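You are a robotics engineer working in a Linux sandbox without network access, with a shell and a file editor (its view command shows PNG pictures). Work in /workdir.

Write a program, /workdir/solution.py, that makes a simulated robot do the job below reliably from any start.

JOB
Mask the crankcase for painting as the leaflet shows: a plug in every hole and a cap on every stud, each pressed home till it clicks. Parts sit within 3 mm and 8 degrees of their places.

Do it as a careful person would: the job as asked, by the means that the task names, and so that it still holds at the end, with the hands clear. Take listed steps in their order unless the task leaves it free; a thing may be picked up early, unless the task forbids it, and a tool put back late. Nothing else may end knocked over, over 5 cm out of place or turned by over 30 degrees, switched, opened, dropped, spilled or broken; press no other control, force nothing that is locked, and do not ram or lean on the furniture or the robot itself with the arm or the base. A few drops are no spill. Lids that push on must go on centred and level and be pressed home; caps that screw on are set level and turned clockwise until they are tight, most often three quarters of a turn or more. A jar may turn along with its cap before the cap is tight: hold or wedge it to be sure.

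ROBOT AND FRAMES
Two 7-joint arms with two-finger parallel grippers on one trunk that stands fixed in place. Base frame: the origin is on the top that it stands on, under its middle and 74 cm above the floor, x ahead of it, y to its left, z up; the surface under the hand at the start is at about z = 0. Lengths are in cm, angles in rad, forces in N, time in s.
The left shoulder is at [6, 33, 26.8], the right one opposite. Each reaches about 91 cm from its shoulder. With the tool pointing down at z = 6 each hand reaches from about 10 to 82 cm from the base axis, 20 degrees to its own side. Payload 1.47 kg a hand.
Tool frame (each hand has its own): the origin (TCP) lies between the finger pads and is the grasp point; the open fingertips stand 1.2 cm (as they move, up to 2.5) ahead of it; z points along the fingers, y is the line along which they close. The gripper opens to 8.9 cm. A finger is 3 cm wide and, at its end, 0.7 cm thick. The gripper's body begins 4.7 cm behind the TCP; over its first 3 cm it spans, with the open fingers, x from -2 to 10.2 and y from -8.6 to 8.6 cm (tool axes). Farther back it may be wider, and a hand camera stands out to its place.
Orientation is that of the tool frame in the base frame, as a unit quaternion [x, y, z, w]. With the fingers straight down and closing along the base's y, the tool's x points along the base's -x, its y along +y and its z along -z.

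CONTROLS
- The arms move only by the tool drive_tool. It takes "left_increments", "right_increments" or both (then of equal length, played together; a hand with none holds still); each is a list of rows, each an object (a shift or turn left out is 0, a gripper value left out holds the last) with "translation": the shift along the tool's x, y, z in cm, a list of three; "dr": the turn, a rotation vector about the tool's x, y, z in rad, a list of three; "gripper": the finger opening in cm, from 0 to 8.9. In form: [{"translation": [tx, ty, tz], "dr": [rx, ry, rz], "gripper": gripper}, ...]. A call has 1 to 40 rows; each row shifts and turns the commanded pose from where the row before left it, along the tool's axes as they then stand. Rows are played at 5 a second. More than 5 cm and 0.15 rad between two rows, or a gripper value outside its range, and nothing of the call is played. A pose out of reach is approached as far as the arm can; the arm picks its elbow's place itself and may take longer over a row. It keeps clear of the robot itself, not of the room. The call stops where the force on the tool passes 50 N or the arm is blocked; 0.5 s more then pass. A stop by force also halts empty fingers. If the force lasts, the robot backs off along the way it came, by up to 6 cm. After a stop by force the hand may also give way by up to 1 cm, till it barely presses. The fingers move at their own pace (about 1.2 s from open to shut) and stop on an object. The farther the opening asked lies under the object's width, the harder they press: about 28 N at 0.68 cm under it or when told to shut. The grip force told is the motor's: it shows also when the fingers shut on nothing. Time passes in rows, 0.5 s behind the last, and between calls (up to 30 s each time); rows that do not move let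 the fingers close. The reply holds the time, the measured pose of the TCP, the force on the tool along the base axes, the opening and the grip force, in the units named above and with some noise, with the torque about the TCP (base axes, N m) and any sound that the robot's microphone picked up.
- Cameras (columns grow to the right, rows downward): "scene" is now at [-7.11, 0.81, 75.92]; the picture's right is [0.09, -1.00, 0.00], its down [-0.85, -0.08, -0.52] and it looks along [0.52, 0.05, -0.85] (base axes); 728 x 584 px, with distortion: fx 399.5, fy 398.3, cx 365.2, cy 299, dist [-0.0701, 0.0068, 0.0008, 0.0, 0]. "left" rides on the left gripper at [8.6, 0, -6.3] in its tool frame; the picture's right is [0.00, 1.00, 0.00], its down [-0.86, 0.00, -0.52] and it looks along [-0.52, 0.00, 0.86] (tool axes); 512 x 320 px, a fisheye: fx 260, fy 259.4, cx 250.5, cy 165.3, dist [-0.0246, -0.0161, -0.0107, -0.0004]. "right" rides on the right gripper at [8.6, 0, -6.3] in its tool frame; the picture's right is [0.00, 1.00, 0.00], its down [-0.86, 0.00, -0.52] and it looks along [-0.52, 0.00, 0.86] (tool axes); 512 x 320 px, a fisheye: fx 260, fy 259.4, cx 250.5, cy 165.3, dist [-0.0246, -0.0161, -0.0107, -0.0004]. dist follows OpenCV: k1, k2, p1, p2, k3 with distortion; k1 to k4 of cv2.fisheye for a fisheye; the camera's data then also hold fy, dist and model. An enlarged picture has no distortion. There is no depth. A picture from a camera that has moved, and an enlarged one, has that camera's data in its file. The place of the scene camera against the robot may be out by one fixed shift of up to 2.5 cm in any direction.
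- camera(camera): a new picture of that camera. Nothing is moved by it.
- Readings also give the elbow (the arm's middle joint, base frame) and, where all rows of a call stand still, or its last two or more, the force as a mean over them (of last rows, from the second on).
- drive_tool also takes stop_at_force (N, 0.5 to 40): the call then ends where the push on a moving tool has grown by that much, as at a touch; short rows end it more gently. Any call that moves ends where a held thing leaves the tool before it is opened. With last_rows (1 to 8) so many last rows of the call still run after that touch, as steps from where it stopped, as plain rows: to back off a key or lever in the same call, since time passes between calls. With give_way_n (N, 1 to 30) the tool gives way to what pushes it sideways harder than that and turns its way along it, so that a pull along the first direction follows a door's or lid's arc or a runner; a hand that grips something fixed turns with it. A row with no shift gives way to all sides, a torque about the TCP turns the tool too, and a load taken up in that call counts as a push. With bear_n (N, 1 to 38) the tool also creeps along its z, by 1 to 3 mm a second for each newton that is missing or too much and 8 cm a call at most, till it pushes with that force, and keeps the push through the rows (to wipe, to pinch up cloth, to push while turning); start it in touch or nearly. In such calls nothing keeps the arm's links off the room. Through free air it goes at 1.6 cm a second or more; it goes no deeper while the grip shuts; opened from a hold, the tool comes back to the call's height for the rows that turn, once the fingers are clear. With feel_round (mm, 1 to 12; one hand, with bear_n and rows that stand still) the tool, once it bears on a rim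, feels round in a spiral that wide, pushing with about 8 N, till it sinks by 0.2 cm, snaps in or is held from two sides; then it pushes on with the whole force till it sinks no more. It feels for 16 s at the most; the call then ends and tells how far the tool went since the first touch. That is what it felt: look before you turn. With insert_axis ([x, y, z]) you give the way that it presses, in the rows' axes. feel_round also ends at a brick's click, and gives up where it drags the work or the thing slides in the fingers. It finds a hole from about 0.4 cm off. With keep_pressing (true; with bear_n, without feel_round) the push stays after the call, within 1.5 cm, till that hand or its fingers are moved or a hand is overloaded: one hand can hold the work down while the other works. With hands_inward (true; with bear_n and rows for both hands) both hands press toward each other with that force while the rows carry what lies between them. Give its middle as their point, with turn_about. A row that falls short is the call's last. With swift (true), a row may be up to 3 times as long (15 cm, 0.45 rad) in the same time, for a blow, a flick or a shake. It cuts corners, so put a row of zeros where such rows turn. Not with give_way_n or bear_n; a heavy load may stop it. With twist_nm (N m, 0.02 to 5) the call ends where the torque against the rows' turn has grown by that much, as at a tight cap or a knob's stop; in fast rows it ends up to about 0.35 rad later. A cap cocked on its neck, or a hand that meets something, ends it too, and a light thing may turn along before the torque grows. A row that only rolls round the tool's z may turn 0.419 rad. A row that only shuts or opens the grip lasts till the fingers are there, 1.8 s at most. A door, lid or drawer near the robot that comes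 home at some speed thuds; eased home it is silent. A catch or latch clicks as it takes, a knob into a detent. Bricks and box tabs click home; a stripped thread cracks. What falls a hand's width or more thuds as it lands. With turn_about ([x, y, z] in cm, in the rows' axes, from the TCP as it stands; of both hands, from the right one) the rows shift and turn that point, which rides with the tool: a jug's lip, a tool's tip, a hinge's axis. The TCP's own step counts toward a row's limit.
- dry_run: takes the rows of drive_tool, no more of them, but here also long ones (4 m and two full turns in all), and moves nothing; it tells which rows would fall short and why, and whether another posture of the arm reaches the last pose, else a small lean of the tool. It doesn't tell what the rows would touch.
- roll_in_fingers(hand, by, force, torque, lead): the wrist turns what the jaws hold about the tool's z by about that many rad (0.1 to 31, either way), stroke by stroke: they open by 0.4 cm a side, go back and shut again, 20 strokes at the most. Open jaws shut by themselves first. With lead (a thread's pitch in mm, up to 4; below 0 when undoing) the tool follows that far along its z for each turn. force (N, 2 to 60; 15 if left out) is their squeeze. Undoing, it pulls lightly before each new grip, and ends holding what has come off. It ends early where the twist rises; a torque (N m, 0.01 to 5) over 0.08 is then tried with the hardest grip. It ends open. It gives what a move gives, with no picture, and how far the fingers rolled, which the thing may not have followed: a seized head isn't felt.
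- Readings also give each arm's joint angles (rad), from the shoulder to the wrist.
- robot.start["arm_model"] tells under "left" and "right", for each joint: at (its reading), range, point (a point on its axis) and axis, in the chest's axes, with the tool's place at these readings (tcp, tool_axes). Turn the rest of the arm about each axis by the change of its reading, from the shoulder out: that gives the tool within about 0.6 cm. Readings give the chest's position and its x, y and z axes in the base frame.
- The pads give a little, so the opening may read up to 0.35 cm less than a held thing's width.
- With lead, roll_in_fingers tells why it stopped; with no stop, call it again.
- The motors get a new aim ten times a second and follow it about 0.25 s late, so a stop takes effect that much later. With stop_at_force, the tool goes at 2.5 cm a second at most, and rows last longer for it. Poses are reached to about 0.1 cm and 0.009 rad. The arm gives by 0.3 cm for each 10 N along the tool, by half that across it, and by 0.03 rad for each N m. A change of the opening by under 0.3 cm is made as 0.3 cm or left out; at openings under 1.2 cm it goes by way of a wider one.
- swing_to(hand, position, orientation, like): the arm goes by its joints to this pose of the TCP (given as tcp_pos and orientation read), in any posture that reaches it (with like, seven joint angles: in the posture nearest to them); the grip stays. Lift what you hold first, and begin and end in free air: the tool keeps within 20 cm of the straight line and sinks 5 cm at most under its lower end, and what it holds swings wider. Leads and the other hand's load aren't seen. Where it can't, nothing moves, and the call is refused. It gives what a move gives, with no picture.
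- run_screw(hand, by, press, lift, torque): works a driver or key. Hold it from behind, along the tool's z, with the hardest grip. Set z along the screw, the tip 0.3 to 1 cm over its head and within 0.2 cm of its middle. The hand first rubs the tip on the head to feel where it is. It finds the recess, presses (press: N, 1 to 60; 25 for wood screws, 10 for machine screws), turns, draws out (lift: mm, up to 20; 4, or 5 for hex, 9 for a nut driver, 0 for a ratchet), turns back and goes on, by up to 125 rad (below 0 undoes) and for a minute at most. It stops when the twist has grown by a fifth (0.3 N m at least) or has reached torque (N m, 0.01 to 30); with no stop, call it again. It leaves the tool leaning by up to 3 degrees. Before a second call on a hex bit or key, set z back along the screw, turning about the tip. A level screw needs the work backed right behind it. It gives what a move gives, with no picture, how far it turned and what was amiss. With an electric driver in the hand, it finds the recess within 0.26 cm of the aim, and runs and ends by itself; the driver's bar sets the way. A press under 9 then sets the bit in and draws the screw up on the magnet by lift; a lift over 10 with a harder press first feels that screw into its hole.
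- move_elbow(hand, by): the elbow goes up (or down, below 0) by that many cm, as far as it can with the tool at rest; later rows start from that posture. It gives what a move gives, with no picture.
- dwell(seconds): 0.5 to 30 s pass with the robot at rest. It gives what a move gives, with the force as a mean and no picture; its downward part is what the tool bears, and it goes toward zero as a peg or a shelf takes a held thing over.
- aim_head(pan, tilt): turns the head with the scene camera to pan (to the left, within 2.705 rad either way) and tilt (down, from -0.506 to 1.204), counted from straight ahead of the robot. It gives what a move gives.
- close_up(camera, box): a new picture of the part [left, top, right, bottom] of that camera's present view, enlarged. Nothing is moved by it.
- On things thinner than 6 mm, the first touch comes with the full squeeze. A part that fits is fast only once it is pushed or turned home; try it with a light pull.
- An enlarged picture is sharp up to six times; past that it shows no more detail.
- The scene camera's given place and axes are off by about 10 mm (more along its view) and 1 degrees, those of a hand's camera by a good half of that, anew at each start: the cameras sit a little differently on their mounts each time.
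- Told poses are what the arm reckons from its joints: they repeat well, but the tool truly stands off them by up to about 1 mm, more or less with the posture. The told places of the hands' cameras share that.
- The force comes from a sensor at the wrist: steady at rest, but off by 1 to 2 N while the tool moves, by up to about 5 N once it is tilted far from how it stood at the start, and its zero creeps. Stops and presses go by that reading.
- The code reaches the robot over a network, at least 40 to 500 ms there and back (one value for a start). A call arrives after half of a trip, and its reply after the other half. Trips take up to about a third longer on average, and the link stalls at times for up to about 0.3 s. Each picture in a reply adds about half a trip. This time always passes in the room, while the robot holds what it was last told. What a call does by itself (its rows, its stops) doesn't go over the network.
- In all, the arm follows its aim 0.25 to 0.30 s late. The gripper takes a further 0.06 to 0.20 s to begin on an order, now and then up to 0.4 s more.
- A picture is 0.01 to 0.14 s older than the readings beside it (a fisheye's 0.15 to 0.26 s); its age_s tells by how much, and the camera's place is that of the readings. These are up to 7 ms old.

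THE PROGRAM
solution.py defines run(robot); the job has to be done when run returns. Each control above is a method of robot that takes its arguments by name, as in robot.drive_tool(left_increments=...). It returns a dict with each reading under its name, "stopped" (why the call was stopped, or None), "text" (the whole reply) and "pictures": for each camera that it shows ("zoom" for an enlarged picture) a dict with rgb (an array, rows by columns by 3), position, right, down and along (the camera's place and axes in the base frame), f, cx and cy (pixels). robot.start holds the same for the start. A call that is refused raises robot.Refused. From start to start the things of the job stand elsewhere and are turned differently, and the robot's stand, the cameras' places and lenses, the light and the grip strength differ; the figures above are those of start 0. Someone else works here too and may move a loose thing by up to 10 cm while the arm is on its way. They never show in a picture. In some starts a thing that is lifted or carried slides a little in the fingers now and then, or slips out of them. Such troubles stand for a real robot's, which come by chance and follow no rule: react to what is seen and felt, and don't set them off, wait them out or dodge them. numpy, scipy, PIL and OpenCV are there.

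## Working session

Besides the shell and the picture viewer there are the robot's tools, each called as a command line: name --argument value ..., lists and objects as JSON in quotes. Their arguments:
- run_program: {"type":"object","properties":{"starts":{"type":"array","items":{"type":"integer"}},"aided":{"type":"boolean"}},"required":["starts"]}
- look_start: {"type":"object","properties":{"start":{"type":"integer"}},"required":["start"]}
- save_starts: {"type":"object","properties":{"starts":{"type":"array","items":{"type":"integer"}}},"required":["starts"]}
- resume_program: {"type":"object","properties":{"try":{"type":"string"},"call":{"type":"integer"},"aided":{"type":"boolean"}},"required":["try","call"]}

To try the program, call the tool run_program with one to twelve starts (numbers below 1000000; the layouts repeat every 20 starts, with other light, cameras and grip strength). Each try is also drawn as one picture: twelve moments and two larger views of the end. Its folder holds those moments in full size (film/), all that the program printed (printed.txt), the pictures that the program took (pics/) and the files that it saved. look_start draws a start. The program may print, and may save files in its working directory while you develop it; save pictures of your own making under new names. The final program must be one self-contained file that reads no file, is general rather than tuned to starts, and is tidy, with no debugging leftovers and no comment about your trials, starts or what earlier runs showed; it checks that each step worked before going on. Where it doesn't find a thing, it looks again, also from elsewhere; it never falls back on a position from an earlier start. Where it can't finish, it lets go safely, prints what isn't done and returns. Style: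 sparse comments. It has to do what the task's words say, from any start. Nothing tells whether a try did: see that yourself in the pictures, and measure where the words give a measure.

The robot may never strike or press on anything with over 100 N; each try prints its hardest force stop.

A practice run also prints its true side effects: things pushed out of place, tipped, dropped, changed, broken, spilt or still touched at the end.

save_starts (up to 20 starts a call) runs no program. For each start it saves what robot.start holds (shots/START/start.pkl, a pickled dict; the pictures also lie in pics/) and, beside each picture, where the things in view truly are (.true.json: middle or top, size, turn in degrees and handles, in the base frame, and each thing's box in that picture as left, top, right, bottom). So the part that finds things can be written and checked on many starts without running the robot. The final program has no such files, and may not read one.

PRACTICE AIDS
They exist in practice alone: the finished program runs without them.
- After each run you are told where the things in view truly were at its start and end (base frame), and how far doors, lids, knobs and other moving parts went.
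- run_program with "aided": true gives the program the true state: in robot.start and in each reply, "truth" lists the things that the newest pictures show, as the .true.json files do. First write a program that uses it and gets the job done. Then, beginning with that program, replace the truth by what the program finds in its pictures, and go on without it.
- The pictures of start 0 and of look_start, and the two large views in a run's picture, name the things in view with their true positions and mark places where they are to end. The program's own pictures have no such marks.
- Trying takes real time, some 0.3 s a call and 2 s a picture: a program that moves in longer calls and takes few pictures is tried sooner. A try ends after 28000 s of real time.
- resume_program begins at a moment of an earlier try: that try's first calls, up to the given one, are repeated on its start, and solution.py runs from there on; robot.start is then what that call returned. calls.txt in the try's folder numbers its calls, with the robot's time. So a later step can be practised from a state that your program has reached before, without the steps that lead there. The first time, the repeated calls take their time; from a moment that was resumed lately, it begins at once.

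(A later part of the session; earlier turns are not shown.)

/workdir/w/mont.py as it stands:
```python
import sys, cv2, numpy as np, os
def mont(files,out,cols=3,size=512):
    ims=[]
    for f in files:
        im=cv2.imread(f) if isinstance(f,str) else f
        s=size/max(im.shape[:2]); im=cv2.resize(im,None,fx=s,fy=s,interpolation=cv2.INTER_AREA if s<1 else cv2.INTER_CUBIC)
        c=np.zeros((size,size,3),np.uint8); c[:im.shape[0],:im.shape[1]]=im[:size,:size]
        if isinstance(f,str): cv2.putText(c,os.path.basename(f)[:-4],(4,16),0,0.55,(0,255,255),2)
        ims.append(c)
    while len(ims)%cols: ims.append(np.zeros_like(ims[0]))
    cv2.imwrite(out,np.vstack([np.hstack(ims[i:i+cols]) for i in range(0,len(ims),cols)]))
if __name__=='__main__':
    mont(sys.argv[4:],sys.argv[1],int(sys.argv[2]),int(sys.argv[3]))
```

View /workdir/w/m.png

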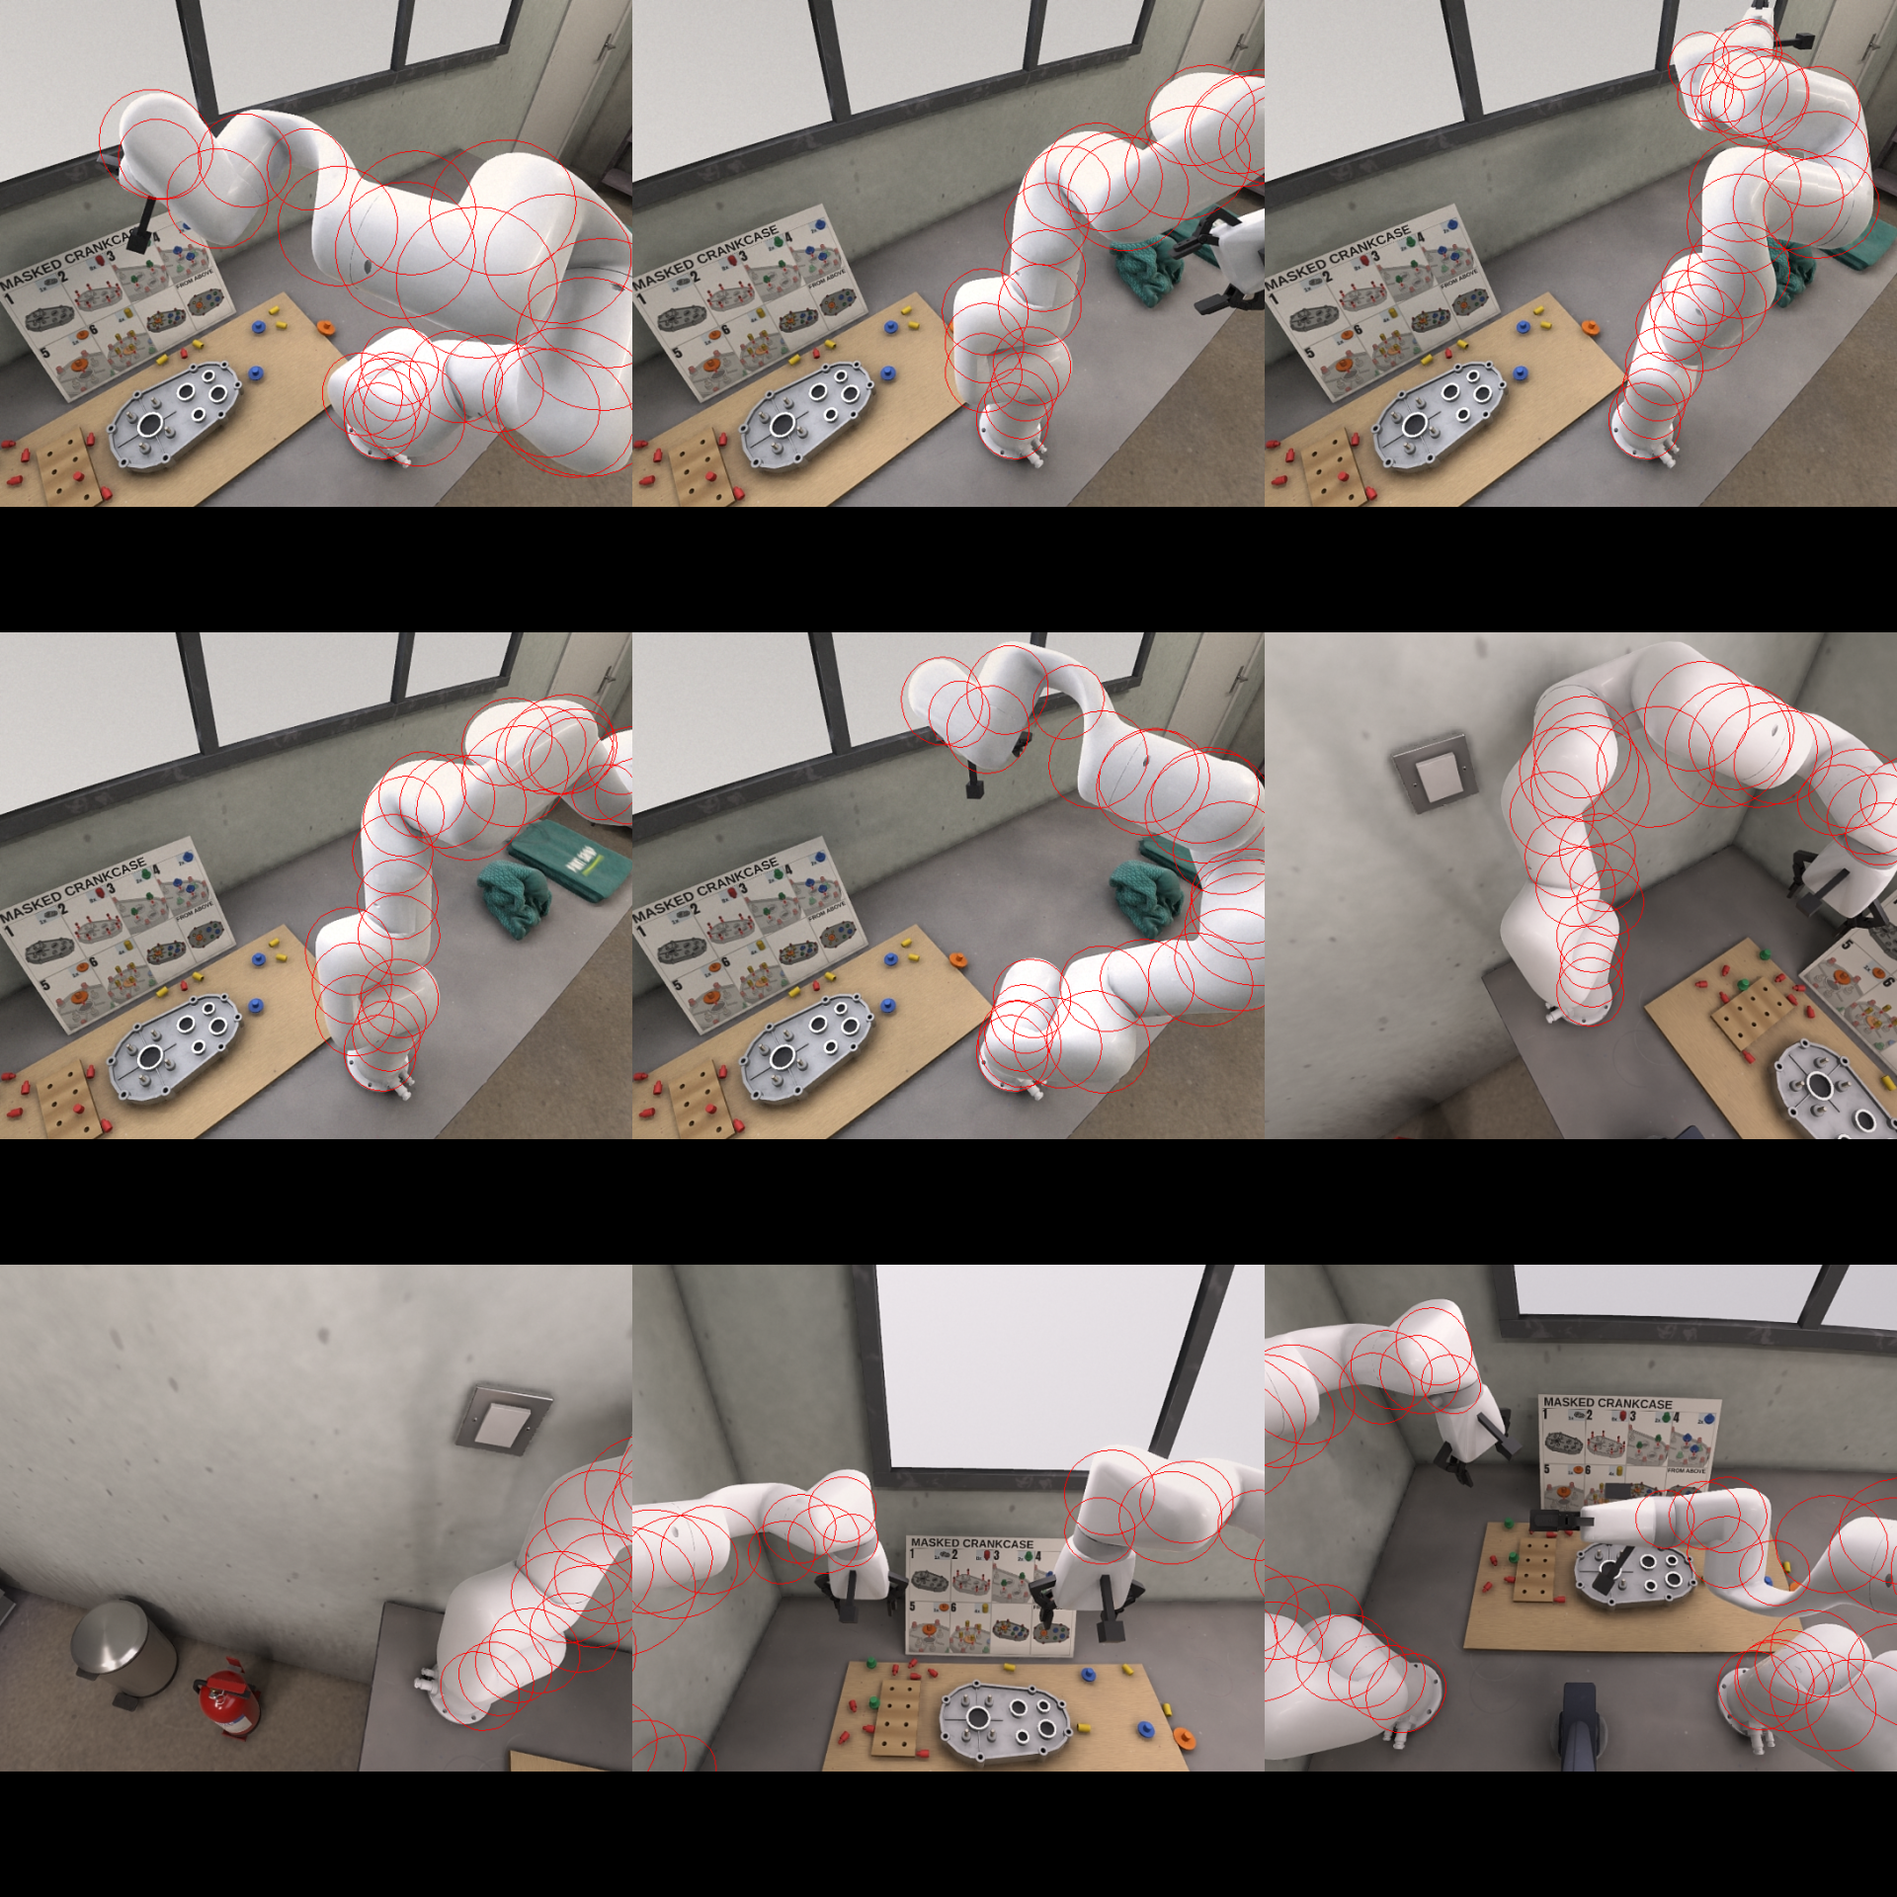

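```bash
cd /workdir; ls; ls w runs; cat solution.py; cat w/kin.py w/cam.py w/ovl.py
```

```text
pics
runs
shots
solution.py
start0
w
runs:
002_start1
003_start1
004_start1
005_start1
006_start9
007_start3

w:
ba.py
ba0.pkl
ba1.pkl
ba2.pkl
ba2.py
cam.py
carve.pkl
carve.py
grid0.png
grid1.png
grip.py
kin.py
m.png
m2.png
mont.py
ovl.py
room.pkl
room.py
s9cam.pkl
import numpy as np
from scipy.spatial.transform import Rotation as Rot
def skew(a): return np.array([[0,-a[2],a[1]],[a[2],0,-a[0]],[-a[1],a[0],0]])
class Kin:
    def __init__(s,m,chest):
        s.q0=np.array(m['at']); s.lim=np.array(m['range']); s.P=np.array(m['point'])+chest
        s.A=np.array(m['axis']); s.A/=np.linalg.norm(s.A,axis=1)[:,None]
        s.tcp=np.array(m['tcp'])+chest; u,_,vt=np.linalg.svd(np.array(m['tool_axes']).T); s.Rt=u@vt
        s.K=np.array([skew(a) for a in s.A]); s.K2=s.K@s.K
    def fk(s,q):
        d=q-s.q0; Rs=np.eye(3)+np.sin(d)[:,None,None]*s.K+(1-np.cos(d))[:,None,None]*s.K2
        R=np.eye(3);t=np.zeros(3);P=[];A=[]
        for i in range(7):
            P.append(R@s.P[i]+t);A.append(R@s.A[i])
            t=t+R@(s.P[i]-Rs[i]@s.P[i]);R=R@Rs[i]
        return R@s.tcp+t,R@s.Rt,np.array(P),np.array(A)
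    def ik(s,p,R,q,n=100):
        q=np.array(q,float)
        for i in range(n):
            t,S,P,A=s.fk(q)
            e=np.r_[(p-t)/30,Rot.from_matrix(R@S.T).as_rotvec()]
            if np.linalg.norm(e)<1e-4: return q
            J=np.r_[np.cross(A,t-P).T/30,A.T]
            d=J.T@np.linalg.solve(J@J.T+1e-3*np.eye(6),e)
            q=np.clip(q+d*min(1,.3/abs(d).max()),s.lim[:,0]+.05,s.lim[:,1]-.05)
        return None
import time,pickle
np.set_printoptions(precision=3,suppress=True,linewidth=200)
def run(robot):
    r=robot.start; h='right'
    K=Kin(robot.start['arm_model'][h],np.array(robot.start['chest position']))
    rng=np.random.default_rng(0); log=[]
    robot.aim_head(pan=-.65,tilt=.8)
    def ok(q):
        t,R,P,A=K.fk(q)
        pts=np.r_[P[2:],[t]]
        return (pts[:,2]>22).all() and (pts[:,0]<48).all() and (pts[:,1]<5).all() and ((pts[:,0]>20)|(pts[:,1]<-25)).all() and (pts[:,0]>-15).all() and (pts[:,2]<62).all() and np.linalg.norm(t[:2]-[6,-33])>20
    n=0
    for it in range(20000):
        q0=np.array(r[h+'_joint angles'])
        q=q0+rng.normal(0,1,7)*[.5,.4,.8,.4,.9,.6,.7]
        if (q<K.lim[:,0]+.1).any() or (q>K.lim[:,1]-.1).any() or q[5]>2.6 or q[5]<-.5: continue
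        if not all(ok(q0+(q-q0)*s) for s in np.linspace(.15,1,10)): continue
        t,R,_,_=K.fk(q); t0=time.time()
        try: r=robot.swing_to(hand=h,position=t.tolist(),orientation=Rot.from_matrix(R).as_quat().tolist(),like=q.tolist())
        except robot.Refused as e: print('refused',q0,q,e); continue
        print(round(time.time()-t0,2),r['clock'],r['stopped'],q-q0,np.array(r[h+'_joint angles'])-q)
        log.append((r,robot.camera(camera='scene')['pictures']['scene'])); n+=1
        if n>=70: break
    pickle.dump(log,open('log.pkl','wb'))
import numpy as np
from scipy.spatial.transform import Rotation as Rot
def skew(a): return np.array([[0,-a[2],a[1]],[a[2],0,-a[0]],[-a[1],a[0],0]])
class Kin:
    def __init__(s,m,chest):
        s.q0=np.array(m['at']); s.lim=np.array(m['range']); s.P=np.array(m['point'])+chest
        s.A=np.array(m['axis']); s.A/=np.linalg.norm(s.A,axis=1)[:,None]
        s.tcp=np.array(m['tcp'])+chest; u,_,vt=np.linalg.svd(np.array(m['tool_axes']).T); s.Rt=u@vt
        s.K=np.array([skew(a) for a in s.A]); s.K2=s.K@s.K
    def fk(s,q):
        d=q-s.q0; Rs=np.eye(3)+np.sin(d)[:,None,None]*s.K+(1-np.cos(d))[:,None,None]*s.K2
        R=np.eye(3);t=np.zeros(3);P=[];A=[]
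        for i in range(7):
            P.append(R@s.P[i]+t);A.append(R@s.A[i])
            t=t+R@(s.P[i]-Rs[i]@s.P[i]);R=R@Rs[i]
        return R@s.tcp+t,R@s.Rt,np.array(P),np.array(A)
    def ik(s,p,R,q,n=100):
        q=np.array(q,float)
        for i in range(n):
            t,S,P,A=s.fk(q)
            e=np.r_[(p-t)/30,Rot.from_matrix(R@S.T).as_rotvec()]
            if np.linalg.norm(e)<1e-4: return q
            J=np.r_[np.cross(A,t-P).T/30,A.T]
            d=J.T@np.linalg.solve(J@J.T+1e-3*np.eye(6),e)
            q=np.clip(q+d*min(1,.3/abs(d).max()),s.lim[:,0]+.05,s.lim[:,1]-.05)
        return None
import json, cv2, numpy as np
from scipy.spatial.transform import Rotation as Rot
from scipy.optimize import least_squares
from scipy.ndimage import map_coordinates, gaussian_filter
np.set_printoptions(precision=3,suppress=True,linewidth=200)
class V:
    def __init__(s,f):
        d=json.load(open(f+'.json')); s.d=d
        s.im=cv2.imread(f+'.png')[...,::-1].copy()
        s.p=np.array(d['position']); R=np.array([d['right'],d['down'],d['along']]).T
        u,_,vt=np.linalg.svd(R); s.R=u@vt; s.f=d['f']; s.c=np.array([d['cx'],d['cy']])
    def proj(s,X,off=np.zeros(6)):
        R=s.R@Rot.from_rotvec(off[:3]).as_matrix(); p=s.p+s.R@off[3:]
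        Y=(np.asarray(X)-p)@R
        return Y[...,:2]/Y[...,2:]*s.f+s.c
    def ray(s,uv):
        uv=np.asarray(uv,float); n=(uv-s.c)/s.f
        if 'dist' in s.d:
            K=np.array([[s.f,0,s.c[0]],[0,s.d['fy'],s.c[1]],[0,0,1]])
            n=cv2.undistortPoints(uv.reshape(-1,1,2),K,np.array(s.d['dist'])).reshape(uv.shape)
        return np.concatenate([n,np.ones(n.shape[:-1]+(1,))],-1)@s.R.T
    def onz(s,uv,z):
        r=s.ray(uv); return s.p+r*((z-s.p[2])/r[...,2])[...,None]
def tri(obs):
    A=np.zeros((3,3));b=np.zeros(3)
    for v,uv in obs:
        r=v.ray(uv); r/=np.linalg.norm(r); M=np.eye(3)-np.outer(r,r); A+=M; b+=M@v.p
    return np.linalg.solve(A,b)
from room import *
from kin import *
SPH=[(0,0,0,-22,7),(0,0,0,-14,6),(1,0,0,-7,5.5),(1,0,0,0,5.8),
(2,0,7.5,0,5.7),(2,0,7.5,6,5.5),(2,0,7.5,11.5,5.7),(2,0,0,11.5,5.5),(2,0,0,17,5.2),
(3,0,1,23,5),(3,2.5,2.5,27,5),(3,5.25,2.5,29.3,5.3),(3,5.25,-2.5,29.3,5.2),
(4,5.25,-6.5,29.3,5.4),(4,1.5,-6.5,34,5.2),(4,-2.5,-6.5,39,5.2),(4,-2.5,.5,38.5,5.2),(4,-2.5,0,44,5.2),(4,-2.5,-3.5,45,5),
(5,-2.5,0,50,5),(5,-2.5,-4.5,56,3.8),(5,-2.5,-3.5,63.55,4.8),(6,-2.5,1.5,63.55,5),(6,-10.1,.5,64,5.2),(6,-10.1,0,70,4.4)]
def frames(K,q):
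    d=q-K.q0; Rs=np.eye(3)+np.sin(d)[:,None,None]*K.K+(1-np.cos(d))[:,None,None]*K.K2
    R=np.eye(3);t=np.zeros(3);o=[(R,t)]
    for i in range(7):
        t=t+R@(K.P[i]-Rs[i]@K.P[i]);R=R@Rs[i];o.append((R,t))
    return o
def sph(K,q):
    F0=frames(K,np.zeros(7));F=frames(K,np.array(q))
    return [(F[l][0]@F0[l][0].T@(np.array(c)+K.P[0]-F0[l][1])+F[l][1],r) for l,*c,r in SPH]
def draw(im,v,R,p,K,q):
    a=np.linspace(0,6.283,30)
    for c,r in sph(K,q):
        d=c-p; D=np.linalg.norm(d); d/=D; e=np.cross(d,[0,0,1]); e/=np.linalg.norm(e); f=np.cross(d,e)
        X=c+r*D/np.sqrt(D*D-r*r)*(np.cos(a)[:,None]*e+np.sin(a)[:,None]*f); Y=(X-p)@R
        if (np.hypot(Y[:,0],Y[:,1])<1.7*Y[:,2]).all(): cv2.polylines(im,[projd(v,X,R,p).round().astype(np.int32)],1,(0,0,255),1)
D='../runs/007_start3/'
log=pickle.load(open(D+'log.pkl','rb')); st=pickle.load(open('../shots/3/start.pkl','rb'))
K=Kin(st['arm_model']['right'],np.array(st['chest position']))
v=V(D+'pics/017_scene'); c0=np.array([32.5,3.5]); v.p=v.p+np.r_[c0-find(v),0]; R,p,x,e=refine(v,c0)
ims=[]
for i in(0,6,24,60,66):
    im=log[i][1]['rgb'][...,::-1].copy(); draw(im,v,R,p,K,log[i][0]['right_joint angles']); ims.append(im)
st=pickle.load(open('../shots/9/start.pkl','rb')); dR,dp=pickle.load(open('s9cam.pkl','rb'))
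KK={h:Kin(st['arm_model'][h],np.array(st['chest position'])) for h in('left','right')}
for n in('002','004','008'):
    v=V(f'../runs/006_start9/pics/{n}_scene'); im=v.im[...,::-1].copy()
    for h in KK: draw(im,v,v.R,v.p+dp*.6,KK[h],st[h+'_joint angles'])
    ims.append(im)
v=V(f'../runs/006_start9/pics/032_scene'); im=v.im[...,::-1].copy()
draw(im,v,dR@v.R,v.p+dp,KK['right'],[ 0.56,-0.621,0.185,2.861,2.129,1.094,1.721]); draw(im,v,dR@v.R,v.p+dp,KK['left'],[0.707, -0.323, -0.316, 2.22, -0.04, 1.218, -1.784]); ims.append(im)
from mont import mont
mont(ims,'m.png',3,640)
for q in([0.707, -0.323, -0.316, 2.22, -0.04, 1.218, -1.784],st['left_joint angles'],[1.134, -0.766, 0.225, 2.817, -1.29, 0.707, -1.22]):
    print([(i,(c+[0,r,0]).round(1)) for i,(c,r) in enumerate(sph(KK['left'],q)) if c[1]+r>45])
```

View /workdir/start0/pics/000_scene.png

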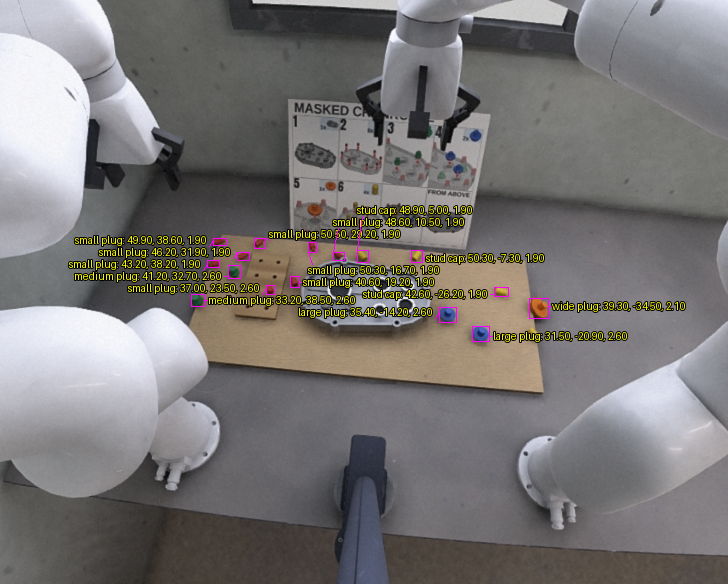

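```bash
cd /workdir; cat w/room.py w/ba2.py w/grip.py w/mont.py; python3 -c "
import json
d=json.load(open('shots/15/pics/000_scene.true.json'))
print(json.dumps(d)[:3000])"
```

```text
from cam import *
import pickle
H=np.array([(7.7,0),(6.5,-12.2),(2.95,-18.02),(-2.95,-18.02),(-6.5,-12.2),(-7.7,0),(-3.85,6.668),(3.85,6.668),(0,0),(2.2,-8.6),(-2.2,-13.8),(2.6,-14),(-3.8,-8.6)])
RI=np.array([.44]*8+[2,1.43,1.43,.9,.9]); RO=np.array([.93]*8+[2.46,1.86,1.86,1.35,1.35])
def projd(v,X,R=None,p=None):
    R=v.R if R is None else R; p=v.p if p is None else p
    Y=(X-p)@R; n=Y[...,:2]/Y[...,2:]
    if 'dist' in v.d:
        k=v.d['dist']; r2=(n**2).sum(-1,keepdims=True); x,y=n[...,:1],n[...,1:]
        n=n*(1+k[0]*r2+k[1]*r2**2)+np.concatenate([2*k[2]*x*y+k[3]*(r2+2*x*x),k[2]*(r2+2*y*y)+2*k[3]*x*y],-1)
        return n*[v.f,v.d['fy']]+v.c
    return n*v.f+v.c
def ortho(v,x0,x1,y0,y1,z,res,R=None,p=None):
    X,Y=np.meshgrid(np.arange(x0,x1,res),np.arange(y0,y1,res),indexing='ij')
    U=projd(v,np.stack([X,Y,X*0+z],-1),R,p).astype(np.float32)
    return cv2.remap(v.im,U[...,0],U[...,1],cv2.INTER_CUBIC)
def find(v):
    res=.15; o=ortho(v,10,70,-50,50,4.8,res).astype(np.float32).mean(2); o=cv2.GaussianBlur(o,(0,0),1)
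    g=np.arange(-140,141)*res; X,Y=np.meshgrid(g,g,indexing='ij'); T=np.zeros_like(X,np.float32)
    for h,a,b in zip(H,RI,RO):
        d=np.hypot(X-h[0],Y-h[1]); T[d<b]=1/(b*b-a*a)*a; T[d<a]=-1/a
    r=cv2.filter2D(o,-1,T); i,j=np.unravel_index(r.argmax(),r.shape)
    return np.array([10+i*res,-50+j*res])
def refine(v,c):
    g=gaussian_filter(v.im.astype(float).mean(2),.6)
    a=np.linspace(0,2*np.pi,24,endpoint=False); E=np.stack([np.cos(a),np.sin(a),0*a],1)
    X=(np.c_[H,np.full(13,4.76)][:,None]+RI[:,None,None]*E).reshape(-1,3)+np.r_[c,0]; N=np.tile(E,(13,1))
    x=np.zeros(6)
    def P(x,X): return projd(v,X,Rot.from_rotvec(x[:3]).as_matrix()@v.R,v.p+x[3:])
    for w in(.35,.25,.2):
        s=np.linspace(-w,w,21); U=P(x,X[:,None]+N[:,None]*s[:,None]); I=map_coordinates(g,[U[...,1],U[...,0]],order=3)
        b=np.gradient(I,axis=1).argmax(1); ok=(b>0)&(b<20); u=U[np.arange(len(b)),b]; n=U[:,-1]-U[:,0]; n/=np.linalg.norm(n,axis=1)[:,None]
        r=least_squares(lambda x:np.r_[((P(x,X)-u)*n).sum(1)[ok],x[:3]/.02*1,x[3:]/2*1],x,loss='soft_l1',f_scale=.5); x=r.x
    return Rot.from_rotvec(x[:3]).as_matrix()@v.R,v.p+x[3:],x,np.median(abs(r.fun))
if __name__=='__main__':
    ims=[];out={}
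    for n in range(20):
        v=V(f'../shots/{n}/pics/000_scene'); c=find(v); c0=np.round((c-[32.5+1.7,-1.5+.3])/5)*5+[32.5,-1.5]
        v.p=v.p+np.r_[c0-c,0]
        R,p,x,e=refine(v,c0); print(n,c,c0,x,e); out[n]=(c0,R,p)
        im=ortho(v,c0[0]-25,c0[0]+50,c0[1]-55,c0[1]+70,0,.25,R,p)[::-1,::-1].copy()
        cv2.putText(im,str(n),(5,25),0,0.8,(255,255,0),2)
        for y in(55,60): cv2.line(im,((70-y)*4,0),((70-y)*4,300),(255,0,0),1)
        cv2.line(im,(0,(50-35)*4),(500,(50-35)*4),(255,0,0),1)
        ims.append(im[...,::-1])
    cv2.imwrite('m.png',np.vstack([np.hstack(ims[i:i+4]) for i in range(0,20,4)]))
    pickle.dump(out,open('room.pkl','wb'))
from cam import *
import pickle
from scipy.sparse import lil_matrix
P='../runs/005_start1/pics/'; Q='../runs/004_start1/pics/'
views=[V(P+f'0{n}_zoom') for n in (28,31,35,39,42,46,50,53,57,61,65,68)]+[V(Q+n+'_zoom') for n in('004','006','010','012','015','017')]
off,C=pickle.load(open('ba0.pkl','rb'))
C[3]=[29.5,-19.3,4.8];C[4]=[26.05,-13.6,4.8]; C[:13,2]=4.7
C[13:,:2]=C[8,:2]+np.array([[3.8,2.6],[3.8,-2.6],[-3.8,2.6],[-3.8,-2.6]]); C[13:,2]=6.6
# circles: (feature, radius group, polarity outward: +1 dark inside, 0 any)
rad=np.array([0.93,0.44,2.0,2.47,1.43,1.9,0.92,1.4,0.325]); off,C,_=pickle.load(open("ba1.pkl","rb")); C[3]=[29.52,-19.5,4.85]; C[4]=[25.95,-13.69,4.85]
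circ=[(j,0,0) for j in range(8)]+[(j,1,1) for j in range(8)]+[(8,2,1),(8,3,0),(9,4,1),(9,5,0),(10,4,1),(10,5,0),(11,6,1),(11,7,0),(12,6,1),(12,7,0)]+[(j,8,0) for j in range(13,17)]
for v in views: v.g=gaussian_filter(v.im.astype(float).mean(2),0.7)
dv=np.zeros((len(views),6))
a=np.linspace(0,2*np.pi,40,endpoint=False); E=np.stack([np.cos(a),np.sin(a),0*a],1)
for it,w in enumerate((3,2,2,1.5)):
    O=[]
    for k,v in enumerate(views):
        o=off+dv[k]
        for j,g,pol in circ:
            U=v.proj(C[j]+rad[g]*E,o); T=np.roll(U,-1,0)-np.roll(U,1,0); N=np.stack([T[:,1],-T[:,0]],1); N/=np.linalg.norm(N,axis=1)[:,None]
            N*=np.sign(((U-U.mean(0))*N).sum(1))[:,None]
            ok=(U>8).all(1)&(U<503).all(1)
            if ok.sum()<20: continue
            ww=w*v.f/600
            s=np.arange(-ww-.25,ww+.26,.25); S=U[:,None]+N[:,None]*s[None,:,None]
            I=map_coordinates(v.g,[S[...,1],S[...,0]],order=3,mode='nearest'); G=np.gradient(I,.25,axis=1)
            if g==1: G=G
            G=G*pol if pol else abs(G)
            b=G.argmax(1)
            for i in range(40):
                if ok[i] and 0<b[i]<len(s)-1 and G[i,b[i]]>3: O.append((k,j,g,i,*(U[i]+N[i]*s[b[i]]),*N[i]))
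    O=np.array(O); K,J,Gr,I=O[:,:4].astype(int).T
    def un(x): return x[:6],x[6:57].reshape(-1,3),x[57:66],x[66:].reshape(-1,6)
    def res(x):
        o,X,r,d=un(x); out=np.zeros(len(O))
        for k,v in enumerate(views):
            m=K==k; out[m]=((v.proj(X[J[m]]+r[Gr[m],None]*E[I[m]],o+d[k])-O[m,4:6])*O[m,6:8]).sum(1)
        return np.r_[out,(X[3]-[29.52,-19.5,4.85]),(d/np.array([.001]*3+[.04]*3)).ravel()]
    r=least_squares(res,np.r_[off,C.ravel(),rad,dv.ravel()],loss='soft_l1',f_scale=.5,max_nfev=8)
    off,C,rad,dv=un(r.x)
    print(len(O),np.median(abs(r.fun)),off,rad)
print(np.c_[C,C-C[8]]); print(dv)
for g in range(9): print(g,np.median(abs(r.fun[:len(O)][Gr==g])))
ims=[]
for k in (0,13,6,8):
    v=views[k]; im=cv2.resize(v.im[...,::-1],None,fx=2,fy=2,interpolation=cv2.INTER_CUBIC)
    for j,g,pol in circ:
        for u in v.proj(C[j]+rad[g]*E,off+dv[k]): cv2.circle(im,tuple(int(round(a*2+.5)) for a in u),1,(0,0,255),-1)
    ims.append(im)
from mont import mont
mont(ims,'m.png',2,900)
pickle.dump((off,C,rad),open('ba2.pkl','wb'))
from room import *
from kin import Kin
D='../runs/006_start9/'
v0=V(D+'pics/008_scene')
v=V(D+'pics/032_scene'); c0=np.array([32.5,-6.5]); 
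v.p=v.p+np.r_[c0-find(v0),0]; v0p=v0.p.copy(); v0.p=v0.p+np.r_[c0-find(v0),0]
R,p,x,e=refine(v,c0); print(x,e)
dR=R@v.R.T; dp=p-V(D+'pics/032_scene').p; print(dp)
pickle.dump((dR,dp),open('s9cam.pkl','wb'))
ims=[]
for n,f,ax in(('014','g_-0.6_0',0),('016','g_-0.6_1.4',0),('019','g_-0.6_3.2',0),('021','g_-0.6_8.9',0),('026','g_-0.8_1.4',1),('031','g_0.8_1.4',1)):
    z=V(D+f'pics/{n}_zoom'); r,_=pickle.load(open(D+f+'.pkl','rb'))
    t=np.array(r['right_tcp_pos']); S=Rot.from_quat(r['right_orientation']).as_matrix()
    a,b=np.meshgrid(np.arange(-12,12,1/25),np.arange(4,-20,-1/25),indexing='ij')
    L=np.stack([0*a,a,b] if ax==0 else [a,0*a,b],-1)
    U=projd(z,t+L@S.T,dR@z.R,z.p+dp).astype(np.float32)
    im=cv2.remap(z.im,U[...,0],U[...,1],cv2.INTER_CUBIC)[...,::-1].copy()
    im=(255*(im/255.)**.7).astype(np.uint8)
    for k in range(0,25,2):
        cv2.line(im,(k*25,0),(k*25,600),(0,0,255),1); cv2.line(im,(0,k*25),(600,k*25),(0,0,255),1)
        cv2.putText(im,str(4-k),(k*25+2,12),0,.4,(255,0,0),1); cv2.putText(im,str(k-12),(2,k*25+12),0,.4,(255,0,0),1)
    ims.append(im)
from mont import mont
mont(ims,'m.png',3,600)
# leaflet
z=V('../runs/003_start1/pics/001_zoom'); c,R,p=pickle.load(open('room.pkl','rb'))[1]; z.R=R; z.p=p
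BL,BR=z.onz([(122,564),(708,499)],0.1); print(BL-[*c,0],BR-[*c,0])
r=z.ray((18,96)); TL=z.p+r*(BL[1]-z.p[1])/r[1]; print(TL-[*c,0])
import sys, cv2, numpy as np, os
def mont(files,out,cols=3,size=512):
    ims=[]
    for f in files:
        im=cv2.imread(f) if isinstance(f,str) else f
        s=size/max(im.shape[:2]); im=cv2.resize(im,None,fx=s,fy=s,interpolation=cv2.INTER_AREA if s<1 else cv2.INTER_CUBIC)
        c=np.zeros((size,size,3),np.uint8); c[:im.shape[0],:im.shape[1]]=im[:size,:size]
        if isinstance(f,str): cv2.putText(c,os.path.basename(f)[:-4],(4,16),0,0.55,(0,255,255),2)
        ims.append(c)
    while len(ims)%cols: ims.append(np.zeros_like(ims[0]))
    cv2.imwrite(out,np.vstack([np.hstack(ims[i:i+cols]) for i in range(0,len(ims),cols)]))
if __name__=='__main__':
    mont(sys.argv[4:],sys.argv[1],int(sys.argv[2]),int(sys.argv[3]))
{"time_s": 0.0, "things": [{"name": "small plug", "centre": [28.0, 22.5, 2.6], "size": [1.4, 1.4, 2.5], "yaw": -90.0, "tilt": 0, "foot_top_z": [1.3, 3.8], "box": [248, 325, 257, 335]}, {"name": "small plug", "centre": [28.0, 18.5, 2.6], "size": [1.4, 1.4, 2.5], "yaw": -90.0, "tilt": 0, "foot_top_z": [1.3, 3.8], "box": [269, 325, 278, 336]}, {"name": "small plug", "centre": [38.3, 33.9, 1.9], "size": [1.4, 1.4, 2.5], "yaw": -105.0, "tilt": 90, "foot_top_z": [1.1, 2.7], "box": [203, 281, 214, 293]}, {"name": "small plug", "centre": [45.3, 9.2, 1.9], "size": [1.4, 1.4, 2.5], "yaw": -68.0, "tilt": 90, "foot_top_z": [1.1, 2.7], "box": [325, 256, 333, 267]}, {"name": "small plug", "centre": [39.4, 26.7, 1.9], "size": [1.4, 1.4, 2.5], "yaw": -123.0, "tilt": 90, "foot_top_z": [1.1, 2.7], "box": [237, 277, 249, 288]}, {"name": "small plug", "centre": [45.7, 4.9, 1.9], "size": [1.4, 1.4, 2.5], "yaw": -16.0, "tilt": 90, "foot_top_z": [1.1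, 2.8], "box": [342, 256, 354, 263]}, {"name": "small plug", "centre": [52.3, 21.6, 0.7], "size": [1.4, 1.4, 2.5], "yaw": -29.0, "tilt": 90, "foot_top_z": [-0.1, 1.5], "box": [270, 234, 282, 243]}, {"name": "small plug", "centre": [38.5, 14.8, 1.9], "size": [1.4, 1.4, 2.5], "yaw": 33.0, "tilt": 90, "foot_top_z": [1.2, 2.6], "box": [292, 283, 305, 294]}, {"name": "medium plug", "centre": [47.1, 32.0, 2.6], "size": [2.4, 2.4, 2.8], "yaw": 13.0, "tilt": 0, "foot_top_z": [1.2, 4.0], "box": [219, 245, 230, 258]}, {"name": "medium plug", "centre": [33.1, 32.6, 2.6], "size": [2.4, 2.4, 2.8], "yaw": -36.0, "tilt": 0, "foot_top_z": [1.2, 4.0], "box": [202, 301, 214, 314]}, {"name": "large plug", "centre": [39.6, -20.8, 2.6], "size": [3.4, 3.4, 2.8], "yaw": -111.0, "tilt": 0, "foot_top_z": [1.2, 4.0], "box": [463, 277, 480, 293]}, {"name": "large plug", "centre": [30.6, -35.8, 2.6], "size": [3.4, 3.4, 2.8], "yaw": 34.0, "tilt": 0, "foot_top_z": [1.2, 4.0], "box": [544, 316, 561, 333]}, {"name": "wide plug", "centre": [42.6, -37.3, 2.6], "size": [4.6, 4.6, 2.8], "yaw": -177.0, "tilt": 0, "foot_top_z": [1.2, 4.0], "box": [537, 265, 559, 284]}, {"name": "stud cap", "centre": [26.4, -18.3, 1.9], "size": [1.5, 1.5, 2.5], "yaw": -121.0, "tilt": 90, "foot_top_z": [1.1, 2.8], "box": [460, 336, 473, 351]}, {"name": "stud cap", "centre": [27.6, -27.8, 1.9], "size": [1.5, 1.5, 2.5], "yaw": -121.0, "tilt": 90, "foot_top_z": [1.1, 2.8], "box": [509, 332, 521, 345]}, {"name": "stud cap", "centre": [44.9, -11.9, 1.9], "size": [1.5, 1.5, 2.5], "yaw": -106.0, "tilt": 90, "foot_top_z": [0.9, 3.0], "box": [423, 258, 432, 271]}]}
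```

```bash
cd /workdir; ls runs/00[345]*/pics | head -120; ls pics | head; ls shots/15 shots/15/pics
```

```text
runs/003_start1/pics:
000_left.json
000_left.png
000_right.json
000_right.png
000_scene.json
000_scene.png
001_zoom.json
001_zoom.png
002_zoom.json
002_zoom.png
003_zoom.json
003_zoom.png
004_zoom.json
004_zoom.png
005_zoom.json
005_zoom.png
006_zoom.json
006_zoom.png
007_zoom.json
007_zoom.png
008_zoom.json
008_zoom.png
009_left.json
009_left.png
010_right.json
010_right.png

runs/004_start1/pics:
000_left.json
000_left.png
000_right.json
000_right.png
000_scene.json
000_scene.png
003_left.json
003_left.png
004_zoom.json
004_zoom.png
005_zoom.json
005_zoom.png
006_zoom.json
006_zoom.png
007_zoom.json
007_zoom.png
010_zoom.json
010_zoom.png
012_zoom.json
012_zoom.png
015_zoom.json
015_zoom.png
017_zoom.json
017_zoom.png
021_left.json
021_left.png
022_zoom.json
022_zoom.png
026_zoom.json
026_zoom.png

runs/005_start1/pics:
000_left.json
000_left.png
000_right.json
000_right.png
000_scene.json
000_scene.png
028_zoom.json
028_zoom.png
031_zoom.json
031_zoom.png
035_zoom.json
035_zoom.png
039_zoom.json
039_zoom.png
042_zoom.json
042_zoom.png
046_zoom.json
046_zoom.png
050_zoom.json
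050_zoom.png
053_zoom.json
053_zoom.png
057_zoom.json
057_zoom.png
061_zoom.json
061_zoom.png
065_zoom.json
065_zoom.png
068_zoom.json
068_zoom.png
072_zoom.json
072_zoom.png
076_zoom.json
076_zoom.png
081_scene.json
081_scene.png
082_zoom.json
082_zoom.png
086_scene.json
086_scene.png
087_zoom.json
087_zoom.png
092_scene.json
092_scene.png
093_zoom.json
093_zoom.png
097_scene.json
097_scene.png
098_zoom.json
098_zoom.png
shots/15:
pics
start.pkl

shots/15/pics:
000_left.json
000_left.png
000_left.true.json
000_right.json
000_right.png
000_right.true.json
000_scene.json
000_scene.png
000_scene.true.json
```

```bash
cd /workdir; python3 w/mont.py w/m.png 4 480 runs/004_start1/pics/00[4567]_zoom.png runs/004_start1/pics/0{10,12,22,26}_zoom.png runs/005_start1/pics/0{42,57,72,76}_zoom.png
```

```text
(no output)
```

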